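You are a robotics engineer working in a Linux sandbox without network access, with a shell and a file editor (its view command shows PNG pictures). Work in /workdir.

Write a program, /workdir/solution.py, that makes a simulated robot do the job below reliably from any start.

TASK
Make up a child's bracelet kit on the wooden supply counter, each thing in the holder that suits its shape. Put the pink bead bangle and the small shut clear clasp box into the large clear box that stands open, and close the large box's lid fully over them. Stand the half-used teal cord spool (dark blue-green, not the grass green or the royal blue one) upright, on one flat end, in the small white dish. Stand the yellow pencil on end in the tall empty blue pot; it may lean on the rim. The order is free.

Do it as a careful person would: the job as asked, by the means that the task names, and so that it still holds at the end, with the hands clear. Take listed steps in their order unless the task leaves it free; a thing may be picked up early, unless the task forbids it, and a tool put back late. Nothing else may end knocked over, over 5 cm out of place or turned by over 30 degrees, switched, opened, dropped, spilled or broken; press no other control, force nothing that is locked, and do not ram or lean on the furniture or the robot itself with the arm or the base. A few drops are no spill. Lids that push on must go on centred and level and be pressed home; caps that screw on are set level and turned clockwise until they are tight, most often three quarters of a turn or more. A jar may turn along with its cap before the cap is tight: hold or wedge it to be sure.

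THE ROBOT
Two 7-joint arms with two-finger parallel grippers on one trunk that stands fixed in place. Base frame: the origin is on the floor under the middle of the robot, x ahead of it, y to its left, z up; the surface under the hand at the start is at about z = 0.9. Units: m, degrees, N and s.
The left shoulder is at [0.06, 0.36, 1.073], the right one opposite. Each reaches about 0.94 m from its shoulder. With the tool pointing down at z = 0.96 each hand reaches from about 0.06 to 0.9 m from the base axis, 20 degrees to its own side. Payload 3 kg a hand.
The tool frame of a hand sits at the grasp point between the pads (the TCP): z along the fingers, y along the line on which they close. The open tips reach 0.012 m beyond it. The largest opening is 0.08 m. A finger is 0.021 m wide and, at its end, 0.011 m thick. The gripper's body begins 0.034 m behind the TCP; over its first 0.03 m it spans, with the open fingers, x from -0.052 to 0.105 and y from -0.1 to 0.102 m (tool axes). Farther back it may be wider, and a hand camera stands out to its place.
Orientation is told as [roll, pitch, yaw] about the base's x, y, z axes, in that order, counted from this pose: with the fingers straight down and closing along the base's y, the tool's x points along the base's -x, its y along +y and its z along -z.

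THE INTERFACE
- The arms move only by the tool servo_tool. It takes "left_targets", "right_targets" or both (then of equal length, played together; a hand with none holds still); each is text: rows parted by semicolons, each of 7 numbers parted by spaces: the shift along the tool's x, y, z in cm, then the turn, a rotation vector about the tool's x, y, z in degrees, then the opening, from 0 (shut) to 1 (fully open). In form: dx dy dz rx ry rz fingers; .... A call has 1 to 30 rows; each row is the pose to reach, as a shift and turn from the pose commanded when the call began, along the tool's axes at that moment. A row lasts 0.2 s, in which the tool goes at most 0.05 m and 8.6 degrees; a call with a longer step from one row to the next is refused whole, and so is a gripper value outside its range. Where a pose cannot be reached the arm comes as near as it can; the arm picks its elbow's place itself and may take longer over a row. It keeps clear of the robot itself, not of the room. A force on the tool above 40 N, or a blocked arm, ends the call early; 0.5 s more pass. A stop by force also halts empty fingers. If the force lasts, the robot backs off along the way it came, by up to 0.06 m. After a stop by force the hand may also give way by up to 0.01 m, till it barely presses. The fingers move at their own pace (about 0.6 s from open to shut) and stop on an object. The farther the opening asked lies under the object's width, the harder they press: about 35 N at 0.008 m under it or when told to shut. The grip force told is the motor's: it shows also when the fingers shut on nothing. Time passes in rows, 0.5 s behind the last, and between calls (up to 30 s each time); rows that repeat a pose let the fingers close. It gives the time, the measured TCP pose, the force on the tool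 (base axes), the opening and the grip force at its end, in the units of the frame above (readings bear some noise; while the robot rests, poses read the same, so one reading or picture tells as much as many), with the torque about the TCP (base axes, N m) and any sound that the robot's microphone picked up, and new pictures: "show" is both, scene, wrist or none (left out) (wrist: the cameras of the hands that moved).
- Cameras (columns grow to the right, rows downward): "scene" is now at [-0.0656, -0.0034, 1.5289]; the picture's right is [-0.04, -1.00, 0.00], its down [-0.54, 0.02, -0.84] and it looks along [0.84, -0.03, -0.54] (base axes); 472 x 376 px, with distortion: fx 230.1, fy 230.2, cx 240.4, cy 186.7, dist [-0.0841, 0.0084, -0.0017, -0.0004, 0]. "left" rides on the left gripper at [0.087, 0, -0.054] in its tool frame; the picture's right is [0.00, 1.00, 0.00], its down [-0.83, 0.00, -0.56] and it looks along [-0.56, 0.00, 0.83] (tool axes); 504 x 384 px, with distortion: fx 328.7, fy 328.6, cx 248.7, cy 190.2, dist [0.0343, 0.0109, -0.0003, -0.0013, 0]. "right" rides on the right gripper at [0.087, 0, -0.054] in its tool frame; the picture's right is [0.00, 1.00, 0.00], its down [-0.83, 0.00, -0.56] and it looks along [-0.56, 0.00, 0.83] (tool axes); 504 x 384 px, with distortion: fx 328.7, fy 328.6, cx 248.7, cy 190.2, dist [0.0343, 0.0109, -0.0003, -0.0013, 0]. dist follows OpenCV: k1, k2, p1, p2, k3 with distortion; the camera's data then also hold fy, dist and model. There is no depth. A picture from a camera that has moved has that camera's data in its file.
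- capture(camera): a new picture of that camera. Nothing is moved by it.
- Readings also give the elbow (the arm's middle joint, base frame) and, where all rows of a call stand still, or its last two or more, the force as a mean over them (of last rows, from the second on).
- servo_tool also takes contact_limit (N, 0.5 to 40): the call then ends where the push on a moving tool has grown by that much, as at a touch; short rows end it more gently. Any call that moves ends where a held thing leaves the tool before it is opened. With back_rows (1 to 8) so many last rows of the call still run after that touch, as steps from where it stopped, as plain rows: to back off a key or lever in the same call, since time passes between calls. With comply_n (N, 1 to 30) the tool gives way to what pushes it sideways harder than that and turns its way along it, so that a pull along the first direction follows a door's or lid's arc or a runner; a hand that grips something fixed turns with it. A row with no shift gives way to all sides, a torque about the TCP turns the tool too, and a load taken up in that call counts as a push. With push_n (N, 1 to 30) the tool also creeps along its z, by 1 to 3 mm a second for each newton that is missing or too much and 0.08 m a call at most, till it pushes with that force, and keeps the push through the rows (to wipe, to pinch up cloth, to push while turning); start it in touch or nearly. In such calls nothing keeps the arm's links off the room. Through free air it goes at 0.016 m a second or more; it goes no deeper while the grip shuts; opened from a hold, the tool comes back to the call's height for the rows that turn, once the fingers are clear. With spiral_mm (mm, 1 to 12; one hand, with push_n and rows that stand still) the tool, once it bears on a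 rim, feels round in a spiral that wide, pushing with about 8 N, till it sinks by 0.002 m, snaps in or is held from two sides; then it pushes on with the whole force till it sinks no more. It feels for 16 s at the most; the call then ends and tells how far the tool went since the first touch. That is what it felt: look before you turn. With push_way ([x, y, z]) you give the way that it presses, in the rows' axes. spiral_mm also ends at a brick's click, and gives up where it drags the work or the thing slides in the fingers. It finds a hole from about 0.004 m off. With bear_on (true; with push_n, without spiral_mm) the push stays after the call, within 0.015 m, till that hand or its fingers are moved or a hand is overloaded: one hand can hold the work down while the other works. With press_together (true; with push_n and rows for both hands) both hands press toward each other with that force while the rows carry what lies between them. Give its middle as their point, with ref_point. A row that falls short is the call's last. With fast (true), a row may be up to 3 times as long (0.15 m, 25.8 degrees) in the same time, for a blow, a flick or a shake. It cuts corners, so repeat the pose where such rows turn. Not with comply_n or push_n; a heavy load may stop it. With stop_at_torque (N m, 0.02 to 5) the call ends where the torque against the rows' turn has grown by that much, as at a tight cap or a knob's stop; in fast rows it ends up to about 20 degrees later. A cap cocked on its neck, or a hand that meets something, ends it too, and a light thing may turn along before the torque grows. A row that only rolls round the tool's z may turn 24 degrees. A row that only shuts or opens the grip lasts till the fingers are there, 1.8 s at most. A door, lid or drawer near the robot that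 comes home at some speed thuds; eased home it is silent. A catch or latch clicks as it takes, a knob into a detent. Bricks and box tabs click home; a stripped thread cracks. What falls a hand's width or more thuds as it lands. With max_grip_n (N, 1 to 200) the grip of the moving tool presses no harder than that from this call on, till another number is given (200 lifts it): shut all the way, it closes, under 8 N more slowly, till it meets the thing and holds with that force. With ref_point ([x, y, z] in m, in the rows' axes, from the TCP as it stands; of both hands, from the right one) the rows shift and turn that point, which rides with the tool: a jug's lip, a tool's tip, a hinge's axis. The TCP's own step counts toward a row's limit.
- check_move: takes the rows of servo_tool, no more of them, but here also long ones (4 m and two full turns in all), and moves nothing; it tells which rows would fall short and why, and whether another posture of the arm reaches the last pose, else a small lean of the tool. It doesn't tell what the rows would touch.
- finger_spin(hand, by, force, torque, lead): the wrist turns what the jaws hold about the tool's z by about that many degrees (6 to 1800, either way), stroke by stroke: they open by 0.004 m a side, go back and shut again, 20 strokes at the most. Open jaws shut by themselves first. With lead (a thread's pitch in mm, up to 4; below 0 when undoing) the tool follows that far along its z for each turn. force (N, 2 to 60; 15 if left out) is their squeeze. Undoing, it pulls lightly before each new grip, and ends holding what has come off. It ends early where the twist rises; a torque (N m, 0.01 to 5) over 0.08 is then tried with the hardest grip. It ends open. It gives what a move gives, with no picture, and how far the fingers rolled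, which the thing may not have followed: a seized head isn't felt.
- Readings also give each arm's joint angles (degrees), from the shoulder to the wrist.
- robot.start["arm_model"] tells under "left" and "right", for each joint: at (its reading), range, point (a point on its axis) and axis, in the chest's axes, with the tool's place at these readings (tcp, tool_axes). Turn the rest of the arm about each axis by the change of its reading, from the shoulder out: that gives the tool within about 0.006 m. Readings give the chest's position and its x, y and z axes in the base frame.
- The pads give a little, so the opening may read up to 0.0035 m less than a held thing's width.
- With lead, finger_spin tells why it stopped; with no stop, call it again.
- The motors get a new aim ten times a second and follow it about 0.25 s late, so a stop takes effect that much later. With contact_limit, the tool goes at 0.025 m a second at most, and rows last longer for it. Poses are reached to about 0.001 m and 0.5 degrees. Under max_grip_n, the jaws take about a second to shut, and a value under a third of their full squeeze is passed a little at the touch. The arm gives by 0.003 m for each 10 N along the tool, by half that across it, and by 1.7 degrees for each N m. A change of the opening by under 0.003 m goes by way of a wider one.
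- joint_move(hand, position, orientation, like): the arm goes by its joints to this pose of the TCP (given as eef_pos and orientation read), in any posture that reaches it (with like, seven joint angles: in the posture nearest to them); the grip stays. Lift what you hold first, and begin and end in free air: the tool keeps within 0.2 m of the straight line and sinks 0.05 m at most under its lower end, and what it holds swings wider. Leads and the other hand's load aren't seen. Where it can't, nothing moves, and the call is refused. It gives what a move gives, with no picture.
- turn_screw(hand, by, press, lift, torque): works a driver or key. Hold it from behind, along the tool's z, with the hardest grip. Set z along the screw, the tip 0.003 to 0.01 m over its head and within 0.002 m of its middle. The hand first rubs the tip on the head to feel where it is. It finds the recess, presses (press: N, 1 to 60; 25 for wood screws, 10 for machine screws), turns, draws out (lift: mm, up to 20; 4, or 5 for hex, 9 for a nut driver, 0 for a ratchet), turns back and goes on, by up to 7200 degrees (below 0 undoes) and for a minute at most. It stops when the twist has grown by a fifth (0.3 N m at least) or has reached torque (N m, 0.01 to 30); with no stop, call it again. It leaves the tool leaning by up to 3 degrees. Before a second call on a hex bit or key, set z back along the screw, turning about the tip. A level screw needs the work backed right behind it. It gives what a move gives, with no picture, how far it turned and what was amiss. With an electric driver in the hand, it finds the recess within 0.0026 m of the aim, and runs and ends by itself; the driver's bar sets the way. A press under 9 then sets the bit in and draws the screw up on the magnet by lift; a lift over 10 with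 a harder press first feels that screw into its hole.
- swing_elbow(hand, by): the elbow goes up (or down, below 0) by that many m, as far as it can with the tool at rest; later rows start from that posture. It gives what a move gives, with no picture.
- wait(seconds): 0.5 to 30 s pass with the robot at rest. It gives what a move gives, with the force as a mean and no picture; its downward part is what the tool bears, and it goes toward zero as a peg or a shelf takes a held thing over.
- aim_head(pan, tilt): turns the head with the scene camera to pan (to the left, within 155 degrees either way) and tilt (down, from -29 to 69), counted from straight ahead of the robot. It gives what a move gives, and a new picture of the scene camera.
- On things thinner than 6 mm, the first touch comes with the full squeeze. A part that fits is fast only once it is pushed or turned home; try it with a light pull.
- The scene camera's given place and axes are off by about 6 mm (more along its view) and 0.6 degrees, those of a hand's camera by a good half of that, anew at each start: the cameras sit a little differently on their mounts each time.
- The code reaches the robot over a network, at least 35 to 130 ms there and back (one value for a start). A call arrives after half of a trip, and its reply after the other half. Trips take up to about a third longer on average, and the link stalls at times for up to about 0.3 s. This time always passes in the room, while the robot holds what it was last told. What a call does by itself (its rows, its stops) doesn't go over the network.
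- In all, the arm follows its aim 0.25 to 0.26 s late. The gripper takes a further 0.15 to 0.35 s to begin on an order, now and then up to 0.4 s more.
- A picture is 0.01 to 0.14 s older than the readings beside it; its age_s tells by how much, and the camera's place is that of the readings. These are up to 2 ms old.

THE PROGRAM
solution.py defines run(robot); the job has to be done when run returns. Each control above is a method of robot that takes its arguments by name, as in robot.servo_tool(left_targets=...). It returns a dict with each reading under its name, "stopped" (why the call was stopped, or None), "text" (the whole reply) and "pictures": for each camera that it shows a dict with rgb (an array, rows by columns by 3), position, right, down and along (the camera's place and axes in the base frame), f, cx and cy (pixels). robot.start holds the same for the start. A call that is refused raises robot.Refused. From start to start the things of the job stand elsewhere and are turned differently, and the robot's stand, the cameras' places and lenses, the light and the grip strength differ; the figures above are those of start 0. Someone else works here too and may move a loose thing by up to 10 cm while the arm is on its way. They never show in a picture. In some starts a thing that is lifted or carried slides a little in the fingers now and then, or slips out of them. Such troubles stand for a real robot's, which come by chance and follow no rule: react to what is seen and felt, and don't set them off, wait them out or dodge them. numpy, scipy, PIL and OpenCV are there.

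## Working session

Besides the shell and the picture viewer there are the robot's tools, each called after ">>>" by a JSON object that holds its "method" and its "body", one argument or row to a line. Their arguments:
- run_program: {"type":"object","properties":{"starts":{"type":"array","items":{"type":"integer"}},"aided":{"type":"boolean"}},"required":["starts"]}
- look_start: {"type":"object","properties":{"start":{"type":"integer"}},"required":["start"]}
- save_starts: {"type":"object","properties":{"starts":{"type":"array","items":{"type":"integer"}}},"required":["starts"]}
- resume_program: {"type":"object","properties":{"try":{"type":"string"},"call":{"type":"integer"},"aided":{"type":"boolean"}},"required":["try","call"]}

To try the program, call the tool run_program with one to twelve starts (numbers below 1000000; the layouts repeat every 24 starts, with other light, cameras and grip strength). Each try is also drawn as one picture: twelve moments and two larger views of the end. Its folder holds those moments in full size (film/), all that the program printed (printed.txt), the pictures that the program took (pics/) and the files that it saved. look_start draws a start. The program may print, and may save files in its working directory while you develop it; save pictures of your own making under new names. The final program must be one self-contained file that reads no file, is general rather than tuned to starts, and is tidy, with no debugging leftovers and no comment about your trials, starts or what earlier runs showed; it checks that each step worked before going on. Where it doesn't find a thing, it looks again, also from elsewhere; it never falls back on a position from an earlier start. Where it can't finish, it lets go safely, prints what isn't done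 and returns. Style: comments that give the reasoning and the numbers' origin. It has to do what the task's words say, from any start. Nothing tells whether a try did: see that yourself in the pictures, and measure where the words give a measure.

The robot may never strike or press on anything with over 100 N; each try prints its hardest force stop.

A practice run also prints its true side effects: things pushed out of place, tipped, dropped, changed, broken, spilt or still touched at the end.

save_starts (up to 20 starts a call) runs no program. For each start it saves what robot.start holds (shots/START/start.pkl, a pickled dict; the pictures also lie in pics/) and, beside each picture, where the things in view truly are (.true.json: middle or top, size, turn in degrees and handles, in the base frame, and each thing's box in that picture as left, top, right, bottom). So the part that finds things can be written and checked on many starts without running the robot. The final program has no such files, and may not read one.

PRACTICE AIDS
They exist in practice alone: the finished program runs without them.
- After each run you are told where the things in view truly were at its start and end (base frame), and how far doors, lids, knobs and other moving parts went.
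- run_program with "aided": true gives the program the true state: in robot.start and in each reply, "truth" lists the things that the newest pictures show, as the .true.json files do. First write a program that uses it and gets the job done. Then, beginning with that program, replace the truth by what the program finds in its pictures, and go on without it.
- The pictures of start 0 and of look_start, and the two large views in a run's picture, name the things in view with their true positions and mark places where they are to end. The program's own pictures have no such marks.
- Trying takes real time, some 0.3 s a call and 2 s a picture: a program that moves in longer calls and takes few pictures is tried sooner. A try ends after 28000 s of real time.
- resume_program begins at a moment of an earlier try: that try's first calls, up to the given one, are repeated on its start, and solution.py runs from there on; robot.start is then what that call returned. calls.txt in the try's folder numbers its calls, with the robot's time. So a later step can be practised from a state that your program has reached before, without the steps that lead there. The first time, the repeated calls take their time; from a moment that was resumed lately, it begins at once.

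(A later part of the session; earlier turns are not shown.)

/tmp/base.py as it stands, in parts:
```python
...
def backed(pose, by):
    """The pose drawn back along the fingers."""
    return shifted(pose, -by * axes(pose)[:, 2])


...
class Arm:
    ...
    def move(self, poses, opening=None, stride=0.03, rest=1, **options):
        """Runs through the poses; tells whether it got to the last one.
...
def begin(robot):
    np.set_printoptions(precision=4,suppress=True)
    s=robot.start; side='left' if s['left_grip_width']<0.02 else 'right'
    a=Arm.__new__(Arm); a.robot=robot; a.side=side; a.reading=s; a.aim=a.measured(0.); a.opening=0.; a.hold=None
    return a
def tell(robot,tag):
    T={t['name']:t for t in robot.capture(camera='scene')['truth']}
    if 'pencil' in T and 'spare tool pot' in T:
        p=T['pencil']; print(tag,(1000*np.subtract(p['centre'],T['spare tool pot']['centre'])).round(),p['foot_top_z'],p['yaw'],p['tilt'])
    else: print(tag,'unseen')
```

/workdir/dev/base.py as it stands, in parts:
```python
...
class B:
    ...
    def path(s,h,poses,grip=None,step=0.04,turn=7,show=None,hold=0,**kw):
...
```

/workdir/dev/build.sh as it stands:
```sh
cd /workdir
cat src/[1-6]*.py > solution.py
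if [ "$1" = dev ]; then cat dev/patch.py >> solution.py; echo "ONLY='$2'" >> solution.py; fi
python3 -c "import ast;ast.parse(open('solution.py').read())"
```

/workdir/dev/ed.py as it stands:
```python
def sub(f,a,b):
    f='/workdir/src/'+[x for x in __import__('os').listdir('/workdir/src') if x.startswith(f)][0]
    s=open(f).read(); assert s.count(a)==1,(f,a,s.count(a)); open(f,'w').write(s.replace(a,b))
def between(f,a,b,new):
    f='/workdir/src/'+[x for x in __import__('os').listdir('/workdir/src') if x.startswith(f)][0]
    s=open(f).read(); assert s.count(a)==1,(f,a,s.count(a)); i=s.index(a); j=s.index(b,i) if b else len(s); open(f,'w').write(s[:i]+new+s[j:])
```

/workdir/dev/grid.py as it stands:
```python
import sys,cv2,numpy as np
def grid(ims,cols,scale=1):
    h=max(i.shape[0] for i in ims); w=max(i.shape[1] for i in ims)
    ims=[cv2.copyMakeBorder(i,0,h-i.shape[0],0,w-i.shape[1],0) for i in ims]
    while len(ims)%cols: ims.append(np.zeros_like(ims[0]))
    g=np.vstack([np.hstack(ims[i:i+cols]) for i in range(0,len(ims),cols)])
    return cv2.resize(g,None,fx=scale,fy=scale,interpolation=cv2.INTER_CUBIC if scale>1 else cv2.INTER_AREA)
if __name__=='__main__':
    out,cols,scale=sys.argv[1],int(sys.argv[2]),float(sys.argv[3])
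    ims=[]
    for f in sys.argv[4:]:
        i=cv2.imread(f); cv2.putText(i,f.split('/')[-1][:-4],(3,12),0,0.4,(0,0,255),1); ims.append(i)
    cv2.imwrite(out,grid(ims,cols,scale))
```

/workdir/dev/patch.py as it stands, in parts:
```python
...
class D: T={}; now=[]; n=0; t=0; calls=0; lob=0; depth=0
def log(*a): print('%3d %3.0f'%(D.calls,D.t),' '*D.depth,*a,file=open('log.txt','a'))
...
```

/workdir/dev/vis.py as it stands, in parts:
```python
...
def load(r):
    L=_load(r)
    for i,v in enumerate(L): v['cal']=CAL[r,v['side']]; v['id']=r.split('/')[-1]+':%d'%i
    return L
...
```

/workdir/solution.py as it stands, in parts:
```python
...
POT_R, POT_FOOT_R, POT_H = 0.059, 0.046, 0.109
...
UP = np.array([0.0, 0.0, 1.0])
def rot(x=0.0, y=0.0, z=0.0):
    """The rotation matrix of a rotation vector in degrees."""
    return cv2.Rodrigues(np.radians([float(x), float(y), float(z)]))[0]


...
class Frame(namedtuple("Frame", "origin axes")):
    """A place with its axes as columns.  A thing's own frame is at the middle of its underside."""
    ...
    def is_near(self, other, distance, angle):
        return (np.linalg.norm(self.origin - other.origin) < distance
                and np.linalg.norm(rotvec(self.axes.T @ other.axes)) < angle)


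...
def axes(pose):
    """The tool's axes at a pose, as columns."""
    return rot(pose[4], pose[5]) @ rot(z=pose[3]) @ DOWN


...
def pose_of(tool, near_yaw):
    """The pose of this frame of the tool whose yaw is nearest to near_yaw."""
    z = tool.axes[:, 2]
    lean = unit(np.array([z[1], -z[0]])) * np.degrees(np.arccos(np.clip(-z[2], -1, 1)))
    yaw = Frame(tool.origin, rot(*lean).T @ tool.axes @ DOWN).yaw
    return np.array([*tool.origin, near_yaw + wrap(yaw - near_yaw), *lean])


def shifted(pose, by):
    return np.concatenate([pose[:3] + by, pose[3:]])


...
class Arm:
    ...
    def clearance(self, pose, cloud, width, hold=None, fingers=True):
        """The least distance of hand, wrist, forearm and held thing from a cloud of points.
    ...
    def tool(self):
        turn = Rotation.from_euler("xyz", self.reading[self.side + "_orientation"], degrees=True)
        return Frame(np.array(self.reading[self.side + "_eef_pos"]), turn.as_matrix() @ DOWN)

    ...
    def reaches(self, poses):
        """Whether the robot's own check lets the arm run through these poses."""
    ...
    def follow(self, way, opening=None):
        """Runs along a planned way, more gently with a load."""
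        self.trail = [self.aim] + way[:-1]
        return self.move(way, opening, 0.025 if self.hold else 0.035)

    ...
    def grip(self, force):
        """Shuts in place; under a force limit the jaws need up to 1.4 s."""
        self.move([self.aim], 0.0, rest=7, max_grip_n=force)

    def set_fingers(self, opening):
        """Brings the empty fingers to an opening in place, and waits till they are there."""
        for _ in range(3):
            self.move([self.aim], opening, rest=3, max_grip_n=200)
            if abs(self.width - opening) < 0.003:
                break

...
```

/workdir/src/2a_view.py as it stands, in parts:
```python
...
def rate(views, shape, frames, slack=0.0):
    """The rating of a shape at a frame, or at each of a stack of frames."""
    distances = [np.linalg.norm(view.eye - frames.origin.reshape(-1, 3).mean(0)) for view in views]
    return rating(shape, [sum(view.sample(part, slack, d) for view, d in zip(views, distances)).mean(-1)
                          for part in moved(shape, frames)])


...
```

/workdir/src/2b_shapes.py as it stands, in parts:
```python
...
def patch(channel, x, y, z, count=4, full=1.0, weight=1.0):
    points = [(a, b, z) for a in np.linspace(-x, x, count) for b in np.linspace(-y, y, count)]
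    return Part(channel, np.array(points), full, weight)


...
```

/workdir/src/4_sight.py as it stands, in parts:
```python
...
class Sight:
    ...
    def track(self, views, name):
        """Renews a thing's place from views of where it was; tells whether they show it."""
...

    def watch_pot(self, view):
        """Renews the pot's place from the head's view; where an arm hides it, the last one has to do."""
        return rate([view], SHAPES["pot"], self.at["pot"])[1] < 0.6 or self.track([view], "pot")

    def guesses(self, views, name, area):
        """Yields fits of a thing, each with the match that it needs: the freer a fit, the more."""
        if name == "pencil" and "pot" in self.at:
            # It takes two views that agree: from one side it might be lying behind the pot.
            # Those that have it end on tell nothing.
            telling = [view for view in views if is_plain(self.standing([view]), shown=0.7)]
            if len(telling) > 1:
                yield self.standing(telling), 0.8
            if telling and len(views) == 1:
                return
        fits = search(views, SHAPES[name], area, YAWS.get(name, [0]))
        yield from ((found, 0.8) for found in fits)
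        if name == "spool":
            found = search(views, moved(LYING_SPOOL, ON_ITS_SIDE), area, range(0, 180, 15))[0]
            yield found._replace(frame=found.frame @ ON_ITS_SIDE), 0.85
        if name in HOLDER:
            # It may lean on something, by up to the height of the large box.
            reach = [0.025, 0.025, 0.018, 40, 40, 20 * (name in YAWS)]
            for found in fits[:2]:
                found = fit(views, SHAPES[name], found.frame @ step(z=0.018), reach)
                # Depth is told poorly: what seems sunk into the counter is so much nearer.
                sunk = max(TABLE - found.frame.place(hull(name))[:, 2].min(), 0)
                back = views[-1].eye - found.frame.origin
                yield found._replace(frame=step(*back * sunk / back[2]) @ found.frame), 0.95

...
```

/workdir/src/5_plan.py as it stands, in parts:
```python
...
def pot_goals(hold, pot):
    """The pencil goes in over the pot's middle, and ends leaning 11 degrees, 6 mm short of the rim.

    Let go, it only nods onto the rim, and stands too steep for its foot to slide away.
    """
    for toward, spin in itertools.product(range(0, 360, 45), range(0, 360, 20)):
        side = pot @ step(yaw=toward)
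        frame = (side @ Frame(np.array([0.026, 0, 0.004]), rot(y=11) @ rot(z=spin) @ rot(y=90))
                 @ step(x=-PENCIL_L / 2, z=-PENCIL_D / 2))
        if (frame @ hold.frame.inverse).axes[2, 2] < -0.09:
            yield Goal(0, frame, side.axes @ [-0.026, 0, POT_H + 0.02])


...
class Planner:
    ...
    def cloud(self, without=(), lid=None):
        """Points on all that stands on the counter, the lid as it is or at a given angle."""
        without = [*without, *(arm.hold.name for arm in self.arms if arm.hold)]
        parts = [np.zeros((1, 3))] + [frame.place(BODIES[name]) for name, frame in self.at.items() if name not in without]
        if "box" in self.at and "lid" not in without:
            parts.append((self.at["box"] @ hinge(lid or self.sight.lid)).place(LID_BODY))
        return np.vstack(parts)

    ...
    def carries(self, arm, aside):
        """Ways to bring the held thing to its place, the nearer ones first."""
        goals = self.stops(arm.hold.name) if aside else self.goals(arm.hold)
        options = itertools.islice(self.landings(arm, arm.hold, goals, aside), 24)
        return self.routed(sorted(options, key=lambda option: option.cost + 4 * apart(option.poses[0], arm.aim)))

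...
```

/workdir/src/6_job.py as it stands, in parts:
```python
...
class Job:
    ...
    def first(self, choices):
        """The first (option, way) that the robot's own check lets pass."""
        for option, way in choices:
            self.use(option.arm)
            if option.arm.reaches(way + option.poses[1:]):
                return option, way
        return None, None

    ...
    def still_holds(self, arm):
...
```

```bash
cd /workdir; ls runs | tail -12; ls runs/025_start113 runs/025_start113/film; cat dev/nv.py | head -60; grep -n "spool" runs/024_start113/log.txt | cut -c1-170; for r in runs/02[0-4]_*; do echo $r; grep -A6 "choose -> spool" $r/log.txt | grep "read_hold\|dish" | cut -c1-150; done
```

```text
021_start118
021_start119
021_start131
021_start132
022_start132
023_start132
024_start104
024_start113
024_start117
024_start132
025_start113
026_start132
runs/025_start113:
calls.txt
film
film.png
pics
printed.txt
solution.py

runs/025_start113/film:
00_0s.png
01_20s.png
02_70s.png
03_99s.png
04_125s.png
05_166s.png
06_195s.png
07_246s.png
08_294s.png
09_310s.png
10_317s.png
11_320s.png
import sys,time,os,pickle,glob; sys.path.insert(0,'/workdir/dev')
from grid import grid
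exec(''.join(open('/workdir/src/'+f).read() for f in sorted(os.listdir('/workdir/src')) if f[0] in '123456'))
np.set_printoptions(precision=3,suppress=True,linewidth=200)
TN={'box':'card box','clasp':'clasp box','bangle':'bead bangle','spool':'half-used cord spool','dish':'sorting dish','pencil':'pencil','pot':'spare tool pot'}
def get(run,n):
    r=glob.glob('/workdir/runs/*%s'%run)[-1] if not run.startswith('/') else run
    v=pickle.load(open(r+'/v%02d.pkl'%n,'rb')); v['at']={k:Frame(*f) for k,f in v['at'].items()}; v['id']='%s:%d'%(r.split('start')[-1],n)
    for a in v['arms'].values():
        a['tool']=Frame(*a['tool']); a['hold']=a['hold'] and Hold(a['hold'][0],Frame(*a['hold'][1]),a['hold'][2])
    v['arm']=v['arms'].get(v['side']); return v
def every(pat):
    for r in sorted(glob.glob('/workdir/runs/'+pat)):
        for f in sorted(glob.glob(r+'/v*.pkl')): yield get(r,int(f.split('/v')[-1][:-4]))
def view(v,load=True):
    if v['side']=='scene': return View(v['pic'],[b for a in v['arms'].values() for b in a['hidden']],v['head_shift'])
    a=v['arm']; H=list(a['hidden'])
    if load and a['hold'] and a['hold'].name in('clasp','spool'): H.append((a['tool']@a['hold'].frame).place(hull(a['hold'].name)))
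    m=v['mounts'][v['side']]
    return View(v['pic'],H,a['tool'].axes@np.median(m,0) if m else 0)
def truth(v,n):
    t=v['T'][TN[n]]; return step(*t['centre'][:2],t['foot_top_z'][0],t['yaw'] if n in YAWS else 0)
def sight(v):
    s=Sight(None,[]); s.at=dict(v['at']); s.lid=v['lid']; return s
def draw(V,shape=(),frame=None,im=None,col=None,text=None):
    if im is None:
        im=np.ascontiguousarray(V.camera['rgb'][...,::-1]).copy(); im[~V.open]=im[~V.open]*.7
    for k,p in enumerate(moved(shape,frame)):
        c,r,a=V.pixels(p.points); a=V.sample(p,0,1)[1]>0
        for x,y in zip(c[a],r[a]): cv2.circle(im,(int(x+.5),int(y+.5)),1,col or [(0,0,255),(0,160,0),(255,0,0),(0,0,0),(255,0,255),(0,200,200)][k%6],-1)
    if text: cv2.putText(im,text,(3,14),0,.5,(0,0,255),1)
    return im
def parts(Vs,shape,frame,slack=0):
    out=[]
    for p in moved(shape,frame):
        val,seen=sum(V.sample(p,slack,np.linalg.norm(V.eye-frame.origin)) for V in Vs)
        out.append(val.sum()/seen.sum() if seen.sum()>2 else np.nan)
    return np.array(out)
def save(ims,cols,scale=1): cv2.imwrite('/workdir/dev/g.png',grid(ims,cols,scale))
if __name__=='__main__':
    ims=[]
    for n in eval(sys.argv[2]):
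        try: v=get(sys.argv[1],n)
        except FileNotFoundError: break
        ims.append(draw(view(v),text=v['id']))
    save(ims,int(sys.argv[3]) if len(sys.argv)>3 else 3,float(sys.argv[4]) if len(sys.argv)>4 else 1)
7: 19  26    find -> v8 spool True 1.10(1.01) err 0 -1 °0 tilt 0/0 
61:104 230   choose -> spool right  [  0.716   0.097   0.944   0.      0.    -22.   ] 
62:106 234   track -> v24 spool True 1.14(0.93) err -0 -0 °0 tilt 0/0 
63:107 236   ~~ half-used cord spool [0.716, 0.098, 0.923] [0.655, 0.095, 0.923] -32.0 0
64:108 236    find -> v25 spool True 0.16(0.92) 0.93(0.78) err 2 -0 °0 tilt 0/0 
65:108 236   track -> v25 spool True  err 2 -0 °0 tilt 0/0 
66:110 238   choose -> spool right  [  0.657   0.095   0.944 -15.     -5.694 -21.25 ] 
67:112 240   track -> v26 spool True 1.15(0.93) err -0 0 °0 tilt 0/0 
68:114 242   track -> v27 spool True 1.12(0.93) err -1 1 °0 tilt 0/0 
76:129 269    track -> v29 spool True 1.08(0.92) err -0 -0 °0 tilt 0/0 
runs/020_start104
 96 208   read_hold -> v23 0.96(0.77) slide [0. 0. 0.] turn [0. 0. 0.] err -0 -0 °0 tilt 0/0 
 96 208   track -> v23 dish True 1.10(0.83) err -0 -1 °0 tilt 0/0 
runs/020_start112
 98 215   read_hold -> v23 1.00(0.76) slide [0. 0. 0.] turn [0. 0. 0.] err 1 0 °0 tilt 0/0 
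 98 215   track -> v23 dish True 1.12(0.82) err 0 -1 °0 tilt 0/0 
runs/020_start113
 98 207   read_hold -> v24 0.90(0.74) slide [0. 0. 0.] turn [0. 0. 0.] err 1 1 °0 tilt 0/0 
 98 207   track -> v24 dish True 1.13(0.82) err 1 -0 °0 tilt 0/0 
runs/020_start114
101 227   read_hold -> v23 1.12(0.91) slide [0. 0. 0.] turn [0. 0. 0.] err 1 -0 °0 tilt 0/0 
101 227   track -> v23 dish True 1.14(0.84) err -0 0 °0 tilt 0/0 
runs/020_start115
 99 221   read_hold -> v23 1.13(0.94) slide [0. 0. 0.] turn [0. 0. 0.] err -1 0 °0 tilt 0/0 
 99 221   track -> v23 dish True 1.08(0.85) err -0 0 °0 tilt 0/0 
runs/021_start116
118 258   read_hold -> v27 1.03(0.91) slide [0. 0. 0.] turn [0. 0. 0.] err -0 0 °0 tilt 0/0 
118 258   track -> v27 dish True 1.14(0.84) err -0 0 °0 tilt 0/0 
runs/021_start117
 99 202   read_hold -> v43 1.11(0.94) slide [0. 0. 0.] turn [0. 0. 0.] err -1 -1 °0 tilt 0/0 
 99 202   track -> v43 dish True 1.10(0.85) err 1 0 °0 tilt 0/0 
runs/021_start118
 97 212   read_hold -> v23 0.97(0.74) slide [0. 0. 0.] turn [0. 0. 0.] err 1 -0 °0 tilt 0/1 
 97 212   track -> v23 dish True 1.12(0.82) err 1 0 °0 tilt 0/0 
runs/021_start119
 96 209   read_hold -> v23 1.12(0.92) slide [0. 0. 0.] turn [0. 0. 0.] err -1 0 °0 tilt 0/0 
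 96 209   track -> v23 dish True 1.12(0.84) err -1 -0 °0 tilt 0/0 
runs/021_start131
118 247   read_hold -> v27 0.96(0.73) slide [0. 0. 0.] turn [0. 0. 0.] err 1 -0 °0 tilt 0/0 
118 247   track -> v27 dish True 1.12(0.82) err 0 -1 °0 tilt 0/0 
runs/021_start132
101 247   read_hold -> v23 1.09(0.91) slide [0. 0. 0.] turn [0. 0. 0.] err -0 0 °0 tilt 0/1 
101 247   track -> v23 dish True 1.13(0.84) err 0 -1 °0 tilt 0/0 
runs/022_start132
runs/023_start132
runs/024_start104
 96 203   read_hold -> v23 0.96(0.77) slide [0. 0. 0.] turn [0. 0. 0.] err 0 -0 °0 tilt 0/0 
 96 203   track -> v23 dish True 1.11(0.83) err 0 -2 °0 tilt 0/0 
runs/024_start113
121 255   read_hold -> v28 1.13(0.93) slide [0. 0. 0.] turn [0. 0. 0.] err -1 -0 °0 tilt 0/1 
121 255   track -> v28 dish True 1.08(0.85) err -1 -1 °0 tilt 0/0 
runs/024_start117
102 220   read_hold -> v24 1.11(0.94) slide [0. 0. 0.] turn [0. 0. 0.] err -0 0 °0 tilt 1/1 
102 220   track -> v24 dish True 1.09(0.85) err -0 -0 °0 tilt 0/0 
runs/024_start132
101 234   read_hold -> v23 1.11(0.90) slide [0. 0. 0.] turn [0. 0. 0.] err -0 1 °0 tilt 0/1 
101 234   track -> v23 dish True 1.13(0.84) err 0 -1 °0 tilt 0/0 grep: runs/022_start132/log.txt: No such file or directory
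grep: runs/023_start132/log.txt: No such file or directory
```

```bash
cd /workdir; sed -n 61,85p runs/024_start113/log.txt | cut -c1-170; sed -n 112,135p runs/024_start113/calls.txt | cut -c1-220; echo; sed -n 120,130p runs/025_start113/calls.txt | cut -c1-220; python3 -c "
import json,glob
d=json.load(open(glob.glob('shots/3/pics/*scene.true.json')[0]))
for t in (d if isinstance(d,list) else d['things']):
    if 'dish' in t['name'] or 'half-used' in t['name'] or 'pot' in t['name'] or 'pencil' in t['name']: print(t)
"
```

```text
104 230   choose -> spool right  [  0.716   0.097   0.944   0.      0.    -22.   ] 
106 234   track -> v24 spool True 1.14(0.93) err -0 -0 °0 tilt 0/0 
107 236   ~~ half-used cord spool [0.716, 0.098, 0.923] [0.655, 0.095, 0.923] -32.0 0
108 236    find -> v25 spool True 0.16(0.92) 0.93(0.78) err 2 -0 °0 tilt 0/0 
108 236   track -> v25 spool True  err 2 -0 °0 tilt 0/0 
110 238   choose -> spool right  [  0.657   0.095   0.944 -15.     -5.694 -21.25 ] 
112 240   track -> v26 spool True 1.15(0.93) err -0 0 °0 tilt 0/0 
114 242   track -> v27 spool True 1.12(0.93) err -1 1 °0 tilt 0/0 
116 247    feel -> False left 0.6 mm 
118 252   take -> True w 0.0476 
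121 255   read_hold -> v28 1.13(0.93) slide [0. 0. 0.] turn [0. 0. 0.] err -1 -0 °0 tilt 0/1 
121 255   track -> v28 dish True 1.08(0.85) err -1 -1 °0 tilt 0/0 
123 257   land [  0.844  -0.019   0.948  24.      8.948 -20.098] 
125 264    feel -> True left 4.7 mm 
129 269    track -> v29 dish True 1.02(0.86) err 0 -1 °0 tilt 0/0 
129 269    track -> v29 spool True 1.08(0.92) err -0 -0 °0 tilt 0/0 
129 269   land -> True 
131 277   choose -> pencil left  [  0.491   0.177   0.916 -72.505  22.89    7.215] 
133 281   track -> v30 pencil True 1.07(0.76) err 0 -3 °0 tilt 0/0 
135 282   track -> v31 pencil True 1.07(0.76) err 0 -3 °0 tilt 0/0 
137 288    feel -> True left 5.3 mm 
140 294   take -> True w 0.0069 
144 300   read_hold -> v32 1.11(0.97) slide [0. 0. 0.] turn [0. 0. 0.] err -2 3 °9 tilt 88/93 
144 300   track -> v32 pot True 1.05(0.95) err -1 -5 °0 tilt 0/0 
146 302   land [  0.584   0.387   1.047 -87.125 -66.158 -17.158] 
112 240.5 s capture
113 242.1 s servo_tool
114 242.2 s capture
115 243.3 s servo_tool
116 247.0 s servo_tool
117 250.8 s servo_tool
118 252.1 s servo_tool
119 252.3 s check_move
120 255.0 s servo_tool
121 255.0 s capture
122 256.0 s check_move
123 256.9 s servo_tool
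124 257.9 s servo_tool
125 264.2 s servo_tool
126 265.0 s servo_tool
127 266.6 s servo_tool
128 268.9 s servo_tool
129 269.0 s capture
130 277.3 s servo_tool
131 277.3 s check_move
132 280.8 s servo_tool
133 280.8 s capture
134 282.5 s servo_tool
135 282.6 s capture

120 254.3 s servo_tool
121 254.4 s capture
122 255.3 s check_move
123 256.2 s servo_tool
124 257.2 s servo_tool
125 260.4 s servo_tool
126 261.1 s servo_tool
127 263.1 s servo_tool
128 265.5 s servo_tool
129 265.5 s capture
130 273.8 s servo_tool
{'name': 'half-used cord spool', 'centre': [0.506, -0.014, 0.923], 'size': [0.049, 0.049, 0.046], 'yaw': -84.0, 'tilt': 0, 'foot_top_z': [0.9, 0.946], 'box': [242, 240, 258, 260]}
{'name': 'sorting dish', 'centre': [0.783, 0.087, 0.916], 'size': [0.084, 0.082, 0.033], 'yaw': -131.0, 'tilt': 0, 'foot_top_z': [0.9, 0.933], 'box': [216, 195, 236, 211]}
{'name': 'pencil', 'centre': [0.521, 0.131, 0.904], 'size': [0.172, 0.008, 0.008], 'yaw': -133.0, 'tilt': 0, 'foot_top_z': [0.9, 0.908], 'box': [193, 237, 226, 264]}
{'name': 'spare tool pot', 'centre': [0.547, 0.325, 0.955], 'size': [0.12, 0.117, 0.109], 'yaw': -96.0, 'tilt': 0, 'foot_top_z': [0.9, 1.009], 'box': [133, 210, 171, 253]}
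```

View /workdir/runs/025_start113/film.png

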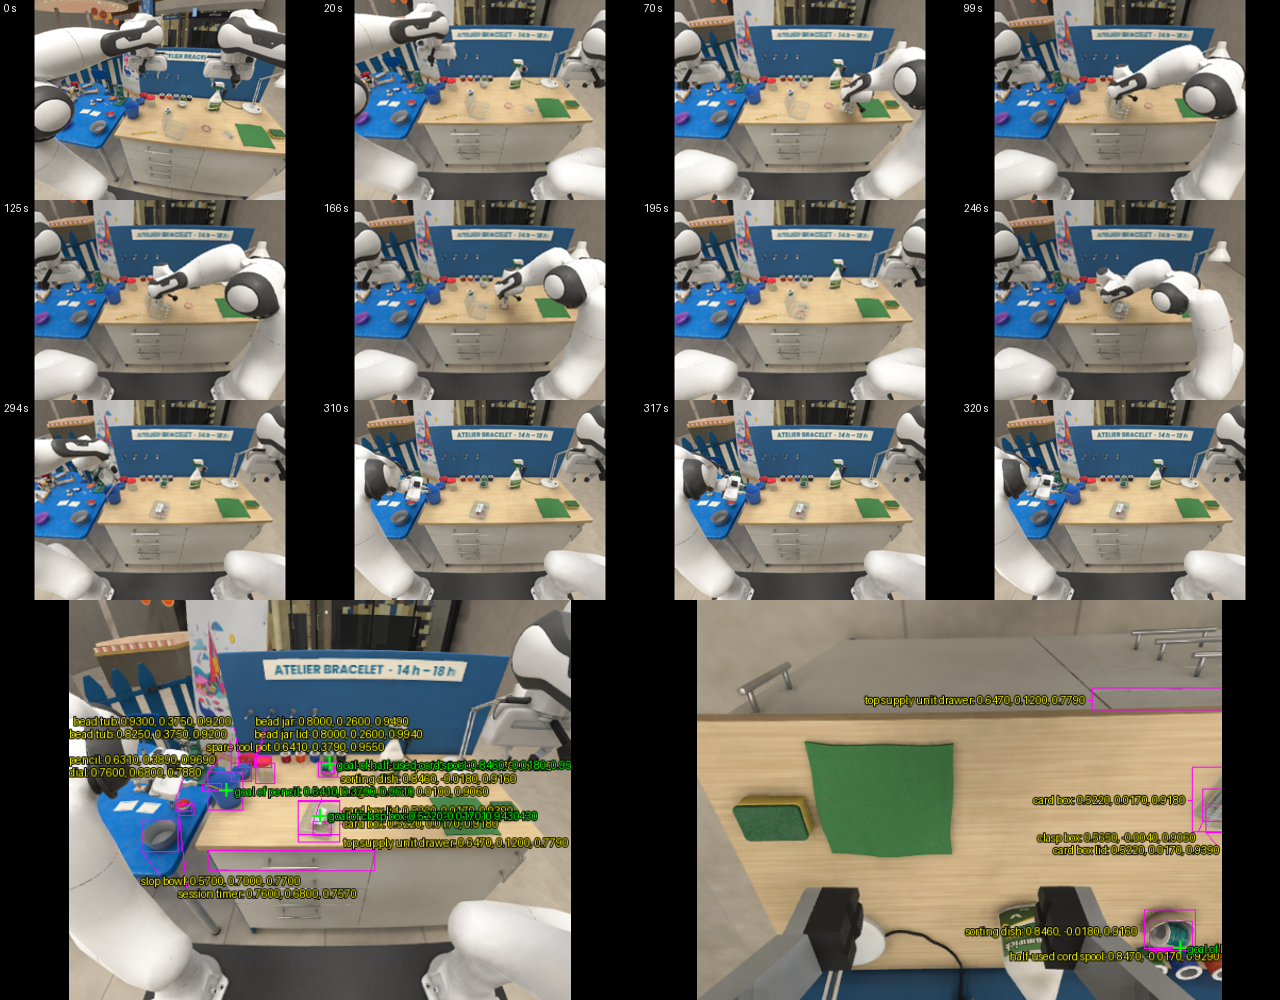

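```bash
cd /workdir; ls runs/025_start113/pics | head -40; cat runs/025_start113/printed.txt | head -30; grep -h -B1 -A1 "land -> False" runs/0[12]*/log.txt | cut -c1-150 | head -30
```

```text
178_scene.json
178_scene.png
179_scene.json
179_scene.png
181_scene.json
181_scene.png
183_scene.json
183_scene.png
185_scene.json
185_scene.png
187_scene.json
187_scene.png
189_scene.json
189_scene.png
191_scene.json
191_scene.png
held [-37.  -9.  33.] [0.903, 1.073] -8.0 93
[ 0.2345 -0.9005 -0.3662] [-0.1, 0.1, -0.8]
up [-37.  -8.  34.] [0.904, 1.074] -8.0 93
open [-41.  11.  29.] [0.903, 1.066] -44.0 107
wait [-41.  11.  29.] [0.903, 1.066] -44.0 107
back [-10.  10.  14.] [0.901, 1.036] -48.0 119
back [-10.  10.  14.] [0.901, 1.036] -48.0 119
back [-10.  10.  14.] [0.901, 1.036] -48.0 119
 68 143    track -> v18 pot False  LOST 
 69 146   land -> False 
 73 154   read_hold -> v19 1.07(0.96) slide [-9. -5. 10.] turn [  4. -12.  -3.] err 5 4 °5 tilt 13/140 
```

```bash
cd /workdir; OMP_NUM_THREADS=1 python3 /tmp/t9.py | cut -c1-150; tail -32 solution.py
```

```text
014_start48 steep end z 0.987 dir   -0 | foot r 24 dir   -3 z 0.903 lean 11 hand dir  105 err [ 2.  0. -4.] point down zext 0.171
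014_start61 steep end z 0.988 dir   -0 | foot r 24 dir   -1 z 0.903 lean 11 hand dir -104 err [-0. -1. -3.] point down zext 0.171
015_start49 FLAT  end z 0.969 dir   65 | foot r 25 dir   -6 z 0.904 lean 11 hand dir  104 err [3. 3. 5.] point down zext 0.169
015_start52 steep end z 0.987 dir    0 | foot r 22 dir    6 z 0.903 lean 11 hand dir -124 err [1. 1. 1.] point down zext 0.171
015_start57 FLAT  end z 0.969 dir   83 | foot r 26 dir   -6 z 0.903 lean 11 hand dir  105 err [-0. -0. -1.] point down zext 0.171
015_start59 steep end z 0.988 dir   -4 | foot r 27 dir   -6 z 0.903 lean 11 hand dir  105 err [-0. -0. -0.] point down zext 0.171
015_start60 FLAT  end z 0.968 dir   -5 | foot r 24 dir    5 z 0.904 lean 11 hand dir   -1 err [-1.  1.  5.] point down zext 0.170
015_start68 steep end z 0.987 dir   -1 | foot r 21 dir   14 z 0.903 lean 11 hand dir  105 err [ 2. -3. -1.] rubber zext 0.171
17_start100 FLAT  end z 0.968 dir   -1 | foot r 13 dir    6 z 0.913 lean 11 hand dir   -2 err [-9. -9.  8.] point down zext 0.160
17_start101 steep end z 0.990 dir    2 | foot r 33 dir    3 z 0.904 lean 11 hand dir    1 err [-0. -6.  4.] point down zext 0.172
17_start108 FLAT  end z 0.968 dir   -8 | foot r 25 dir    3 z 0.905 lean 11 hand dir    0 err [-0.  1.  6.] point down zext 0.171
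017_start96 steep end z 0.987 dir    2 | foot r 24 dir    6 z 0.903 lean 11 hand dir  104 err [ 1. -2. -3.] point down zext 0.171
017_start97 steep end z 0.989 dir    0 | foot r 30 dir    0 z 0.904 lean 11 hand dir  -81 err [2. 5. 4.] point down zext 0.171
017_start98 steep end z 0.988 dir   -3 | foot r 29 dir   -2 z 0.904 lean 11 hand dir -105 err [-1. -1. -2.] rubber zext 0.170
017_start99 steep end z 0.988 dir   -1 | foot r 25 dir   -2 z 0.904 lean 11 hand dir  104 err [ 0. -1. -1.] rubber zext 0.170
19_start102 FLAT  end z 0.969 dir   -3 | foot r 16 dir   -3 z 0.903 lean 11 hand dir    1 err [ -0. -10.   8.] rubber zext 0.163
19_start103 steep end z 0.987 dir    0 | foot r 27 dir    2 z 0.903 lean 11 hand dir  105 err [-0. -0.  2.] point down zext 0.171
19_start105 steep end z 0.988 dir   -0 | foot r 24 dir   -0 z 0.903 lean 11 hand dir  104 err [ 1. -0. -1.] point down zext 0.171
19_start106 steep end z 0.986 dir  -19 | foot r 19 dir    3 z 0.903 lean 11 hand dir  104 err [ 1. -0. -3.] point down zext 0.171
20_start104 FLAT  end z 0.970 dir   68 | foot r 38 dir   -3 z 0.939 lean 11 hand dir -125 err [-7. -8. 52.] rubber zext 0.172
20_start112 steep end z 0.986 dir   -0 | foot r 18 dir    9 z 0.903 lean 11 hand dir  121 err [ 1. -2. -0.] point down zext 0.171
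20_start113 steep end z 0.987 dir    7 | foot r 23 dir   13 z 0.903 lean 11 hand dir  105 err [ 2.  0. -2.] point down zext 0.171
20_start114 steep end z 0.988 dir   -2 | foot r 28 dir   -6 z 0.904 lean 11 hand dir    0 err [0. 1. 5.] rubber zext 0.170
20_start115 steep end z 0.988 dir    0 | foot r 25 dir    0 z 0.904 lean 11 hand dir  105 err [-1.  0.  0.] rubber zext 0.170
21_start116 steep end z 0.987 dir   -5 | foot r 22 dir    4 z 0.904 lean 11 hand dir  105 err [-1. -0.  0.] rubber zext 0.171
21_start118 steep end z 0.989 dir    2 | foot r 29 dir    3 z 0.904 lean 11 hand dir  104 err [-1. -1.  0.] rubber zext 0.171
21_start119 FLAT  end z 0.969 dir   91 | foot r 25 dir  -18 z 0.903 lean 11 hand dir  123 err [-1. -1. -1.] point down zext 0.171
21_start131 steep end z 0.987 dir    5 | foot r 23 dir   -3 z 0.904 lean 11 hand dir    1 err [-0.  1.  2.] rubber zext 0.170
21_start132 FLAT  end z 0.969 dir  -22 | foot r 22 dir    8 z 0.903 lean 11 hand dir    4 err [-4. -4.  7.] point down zext 0.167
24_start104 steep end z 0.988 dir    2 | foot r 25 dir    4 z 0.904 lean 11 hand dir -102 err [0. 1. 1.] rubber zext 0.170
24_start113 FLAT  end z 0.969 dir  -74 | foot r 24 dir   19 z 0.903 lean 11 hand dir  104 err [ 2. -2. -3.] point down zext 0.170
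24_start117 steep end z 0.988 dir    2 | foot r 22 dir    4 z 0.904 lean 11 hand dir  105 err [-1.  0.  1.] rubber zext 0.170
24_start132 FLAT  end z 0.968 dir   -8 | foot r 21 dir    0 z 0.904 lean 11 hand dir    0 err [-1.  0.  8.] point down zext 0.170
        self.move([pose], stride=stride, rest=0, contact_limit=force)
        return bool(self.reading["stopped"])

    def grip(self, force):
        """Shuts in place; under a force limit the jaws need up to 1.4 s."""
        self.move([self.aim], 0.0, rest=7, max_grip_n=force)

    def set_fingers(self, opening):
        """Brings the empty fingers to an opening in place, and waits till they are there."""
        for _ in range(3):
            self.move([self.aim], opening, rest=3, max_grip_n=200)
            if abs(self.width - opening) < 0.003:
                break

def begin(robot):
    np.set_printoptions(precision=4,suppress=True)
    s=robot.start; side='left' if s['left_grip_width']<0.02 else 'right'
    a=Arm.__new__(Arm); a.robot=robot; a.side=side; a.reading=s; a.aim=a.measured(0.); a.opening=0.; a.hold=None
    return a
def tell(robot,tag):
    T={t['name']:t for t in robot.capture(camera='scene')['truth']}
    if 'pencil' in T and 'spare tool pot' in T:
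        p=T['pencil']; print(tag,(1000*np.subtract(p['centre'],T['spare tool pot']['centre'])).round(),p['foot_top_z'],p['yaw'],p['tilt'])
    else: print(tag,'unseen')
def run(robot):
    a=begin(robot); tell(robot,'held'); print(axes(a.aim)[:,2],a.reading[a.side+'_ft_force'])
    a.move([shifted(a.aim, 0.001 * UP)], rest=0); tell(robot,'up')
    a.set_fingers(a.width+0.03); tell(robot,'open')
    robot.wait(seconds=2); tell(robot,'wait')
    p=a.aim
    for d in (0.015,0.03,0.06):
        a.move([backed(p,d)],stride=0.015); tell(robot,'back')
```

```bash
cd /workdir; cat /tmp/base.py > solution.py; cat >> solution.py <<'E'
def run(robot):
    a=begin(robot); tell(robot,'held')
    w=a.width
    for k in range(1,10):
        a.move([a.aim], w+0.0033*k, rest=2)
        if k in(1,2,3,5,7,9): tell(robot,'open %.4f'%a.width)
    robot.wait(seconds=2); tell(robot,'wait')
    p=a.aim
    a.move([backed(p,0.06)],stride=0.015); tell(robot,'back')
    robot.wait(seconds=20); tell(robot,'wait')
E
grep -n "pot" runs/024_start113/log.txt | cut -c1-140;  grep -n "pot" runs/021_start119/log.txt | cut -c1-140
```

```text
4: 19  26    find -> v8 pot True 1.06(0.99) err 1 -1 °0 tilt 0/0 
84:144 300   track -> v32 pot True 1.05(0.95) err -1 -5 °0 tilt 0/0 
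88:149 314    track -> v33 pot True 1.03(0.93) err -2 -2 °0 tilt 0/0 
4: 19  25    find -> v8 pot True 1.07(1.00) err -0 -2 °0 tilt 0/0 
68:118 249   track -> v27 pot True 1.09(0.94) err -6 -4 °0 tilt 0/0 
72:123 263    track -> v28 pot True 1.08(0.93) err -0 -2 °0 tilt 0/0 
```

>>> {"method": "resume_program", "body": {
  "try": "024_start113",
  "call": 149,
  "aided": true
}}

```text
start 113: the program ran to its end; ended at 347 s after 22 calls; force stops 0; side effects: spool half tipped; picture: runs/027_start113/film.png
truly, at the start (base frame, m): bead bangle middle [0.582, -0.201, 0.904], turned 150.0 degrees; card box middle [0.522, 0.017, 0.918], turned -15.0 degrees; clasp box middle [0.535, -0.346, 0.904], turned -147.0 degrees; card box lid middle [0.54, 0.083, 0.991], turned to 100.1 degrees (shut 0.0, open 170.0); half-used cord spool middle [0.716, 0.098, 0.923], turned -34.0 degrees; sorting dish middle [0.845, -0.018, 0.916], turned 74.0 degrees; pencil middle [0.472, 0.235, 0.904], turned 108.0 degrees; spare tool pot middle [0.641, 0.379, 0.955], turned -26.0 degrees; spray bottle trigger middle [0.814, -0.254, 1.125], turned to -0.0 degrees (shut 0.0, open 20.0); bead jar lid middle [0.8, 0.26, 0.994], turned -90.0 degrees; clasp box lid middle [0.535, -0.346, 0.912], turned to -0.0 degrees (shut 0.0, open 170.0); lobster clasp middle [0.509, -0.35, 0.903], turned -138.0 degrees; lobster clasp middle [0.516, -0.359, 0.903], turned 24.0 degrees
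truly, at the end (base frame, m): bead bangle middle [0.495, 0.01, 0.906], turned 151.0 degrees; card box middle [0.522, 0.017, 0.918], turned -15.0 degrees; clasp box middle [0.565, -0.004, 0.906], turned -106.0 degrees; card box lid middle [0.522, 0.017, 0.939], turned to -0.0 degrees (shut 0.0, open 170.0); half-used cord spool middle [0.847, -0.017, 0.929], turned -18.0 degrees; sorting dish middle [0.846, -0.018, 0.916], turned 74.0 degrees; pencil middle [0.63, 0.388, 0.969], turned -46.0 degrees; spare tool pot middle [0.641, 0.379, 0.955], turned -26.0 degrees; bead jar lid middle [0.8, 0.26, 0.994], turned -90.0 degrees; bead tub middle [0.825, 0.375, 0.92], turned -90.0 degrees; bead jar middle [0.8, 0.26, 0.949], turned -90.0 degrees; bead tub middle [0.93, 0.375, 0.92], turned -90.0 degrees; slop bowl middle [0.57, 0.7, 0.77], turned -90.0 degrees; dial middle [0.76, 0.68, 0.788], turned to 0.0 degrees (shut 0.0, open 355.0); session timer middle [0.76, 0.68, 0.757], turned -90.0 degrees; top supply unit drawer middle [0.647, 0.12, 0.779], slid to 0.0 (shut 0.0, open 0.475)
truly, parts that move: card box lid turns from 0 (shut) to 170 (open) degrees: 100.1 at the start, -0 to 100.1 on the way, -0 at the end; spray bottle trigger turns from 0 (shut) to 20 (open) degrees: -0 at the start, -0 to -0 on the way, -0 at the end; clasp box lid turns from 0 (shut) to 170 (open) degrees: -0 at the start, -0 to -0 on the way, -0 at the end; top supply unit drawer slides from 0 (shut) to 475 (open) mm: 0 at the start, 0 to 0 on the way, 0 at the end; dial turns from 0 (shut) to 355 (open) degrees: 0 at the start, 0 to 0 on the way, 0 at the end
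held [-37.  -9.  33.] [0.903, 1.073] -8.0 93
open 0.0088 [-37.  -8.  33.] [0.903, 1.073] -8.0 93
open 0.0131 [-38.  -8.  33.] [0.903, 1.073] -9.0 94
open 0.0160 [-39.  -8.  33.] [0.903, 1.072] -9.0 94
open 0.0232 [-41.  -7.  32.] [0.903, 1.071] -9.0 95
open 0.0299 [-43.  -7.  32.] [0.903, 1.07] -10.0 95
open 0.0357 [-41.  11.  29.] [0.903, 1.066] -43.0 108
wait [-41.  11.  29.] [0.903, 1.066] -43.0 108
back [-11.   9.  14.] [0.901, 1.036] -46.0 119
wait [-11.   9.  14.] [0.901, 1.036] -46.0 119
```

```bash
cd /workdir; cat dev/ed.py; python3 - <<'E'
import sys; sys.path.insert(0,'dev')
from ed import *
between('4','    def watch_pot','    def guesses','''    def watch_pot(self, view):
        """Renews the pot's place from the head's view; tells whether it is known.

        Where an arm hides the pot, its last place has to do.  That also stands where the two
        agree within the 12 mm by which this camera may err: the hands' cameras are the finer ones.
        """
        last = self.at["pot"]
        there = rate([view], SHAPES["pot"], last)[1] < 0.6 or self.track([view], "pot")
        if self.at["pot"].is_near(last, 0.012, 1):
            self.at["pot"] = last
        return there

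''')
sub('5','''    Let go, it only nods onto the rim, and stands too steep for its foot to slide away.
''','''    Let go, it only nods onto the rim, and stands too steep for its foot to slide away.  It had
    best lean on one of the pads: leaning along them, it turns in the grip as its foot bears.
''')
sub('5','''        if (frame @ hold.frame.inverse).axes[2, 2] < -0.09:
            yield Goal(0, frame, side.axes @ [-0.026, 0, POT_H + 0.02])''','''        tool = frame @ hold.frame.inverse
        if tool.axes[2, 2] < -0.09:
            yield Goal(2 * (tool.axes[:, 2] @ side.axes[:, 0]) ** 2, frame, side.axes @ [-0.026, 0, POT_H + 0.02])''')
E
grep -n "def watch_pot" -A14 src/4_sight.py; grep -n "def guesses" src/4_sight.py
python3 - <<'E'
s=open('/workdir/dev/patch.py').read()
add='''
FAULT=''
_put=Job.put
def put(s,arm,aside):
    name=arm.hold.name; done=D.__dict__.get('faulted',[])
    kind=dict(k.split(':') for k in FAULT.split(',') if k).get(name)
    if not kind or name in done or aside: return _put(s,arm,aside)
    D.faulted=done+[name]; R=np.random.default_rng(int(1e4*abs(s.robot.start['left_eef_pos'][0])))
    if kind=='side':
        arm.move([shifted(arm.aim,0.02*UP)])
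        for sgn in R.permutation([1,-1]):
            p=pose_of(arm.tool@Frame(np.zeros(3),rot(x=sgn*R.uniform(40,50))),arm.aim[3])
            if arm.clearance(p,s.planner.cloud(),arm.width,arm.hold)>0.002 and arm.reaches([p]): arm.move([p]); break
    else:
        option,way=s.first(s.planner.carries(arm,False)); arm.follow(way); above,pose=option.poses
        a=R.uniform(0,6.28)
        if name=='spool': p=shifted(pose,np.array([np.cos(a),np.sin(a),0])*R.uniform(.003,.012)+0.034*UP)
        else: p=shifted(pose,-s.at['box'].axes[:,1]*R.uniform(.018,.034)+0.043*UP)
        arm.move([p],stride=.02)
    log('FAULT',name,kind); arm.set_fingers(min(arm.width+.015,.08)); arm.move([backed(arm.aim,.03)]); arm.grip(20); s.still_holds(arm)
Job.put=put
'''
s=s.replace('def run(robot):',add+'def run(robot):')
open('/workdir/dev/patch.py','w').write(s)
b=open('/workdir/dev/build.sh').read().replace('''echo "ONLY='$2'"''','''echo "ONLY='$2'; FAULT='$3'"''')
open('/workdir/dev/build.sh','w').write(b)
E
sh dev/build.sh dev spool,pencil spool:dish; tail -2 solution.py
```

```text
def sub(f,a,b):
    f='/workdir/src/'+[x for x in __import__('os').listdir('/workdir/src') if x.startswith(f)][0]
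    s=open(f).read(); assert s.count(a)==1,(f,a,s.count(a)); open(f,'w').write(s.replace(a,b))
def between(f,a,b,new):
    f='/workdir/src/'+[x for x in __import__('os').listdir('/workdir/src') if x.startswith(f)][0]
    s=open(f).read(); assert s.count(a)==1,(f,a,s.count(a)); i=s.index(a); j=s.index(b,i) if b else len(s); open(f,'w').write(s[:i]+new+s[j:])
150:    def watch_pot(self, view):
151-        """Renews the pot's place from the head's view; tells whether it is known.
152-
153-        Where an arm hides the pot, its last place has to do.  That also stands where the two
154-        agree within the 12 mm by which this camera may err: the hands' cameras are the finer ones.
155-        """
156-        last = self.at["pot"]
157-        there = rate([view], SHAPES["pot"], last)[1] < 0.6 or self.track([view], "pot")
158-        if self.at["pot"].is_near(last, 0.012, 1):
159-            self.at["pot"] = last
160-        return there
161-
162-    def guesses(self, views, name, area):
163-        """Yields fits of a thing, each with the match that it needs: the freer a fit, the more."""
164-        if name == "pencil" and "pot" in self.at:
162:    def guesses(self, views, name, area):
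    log('END cpu %.0f'%(time.process_time()-t))
ONLY='spool,pencil'; FAULT='spool:dish'
```

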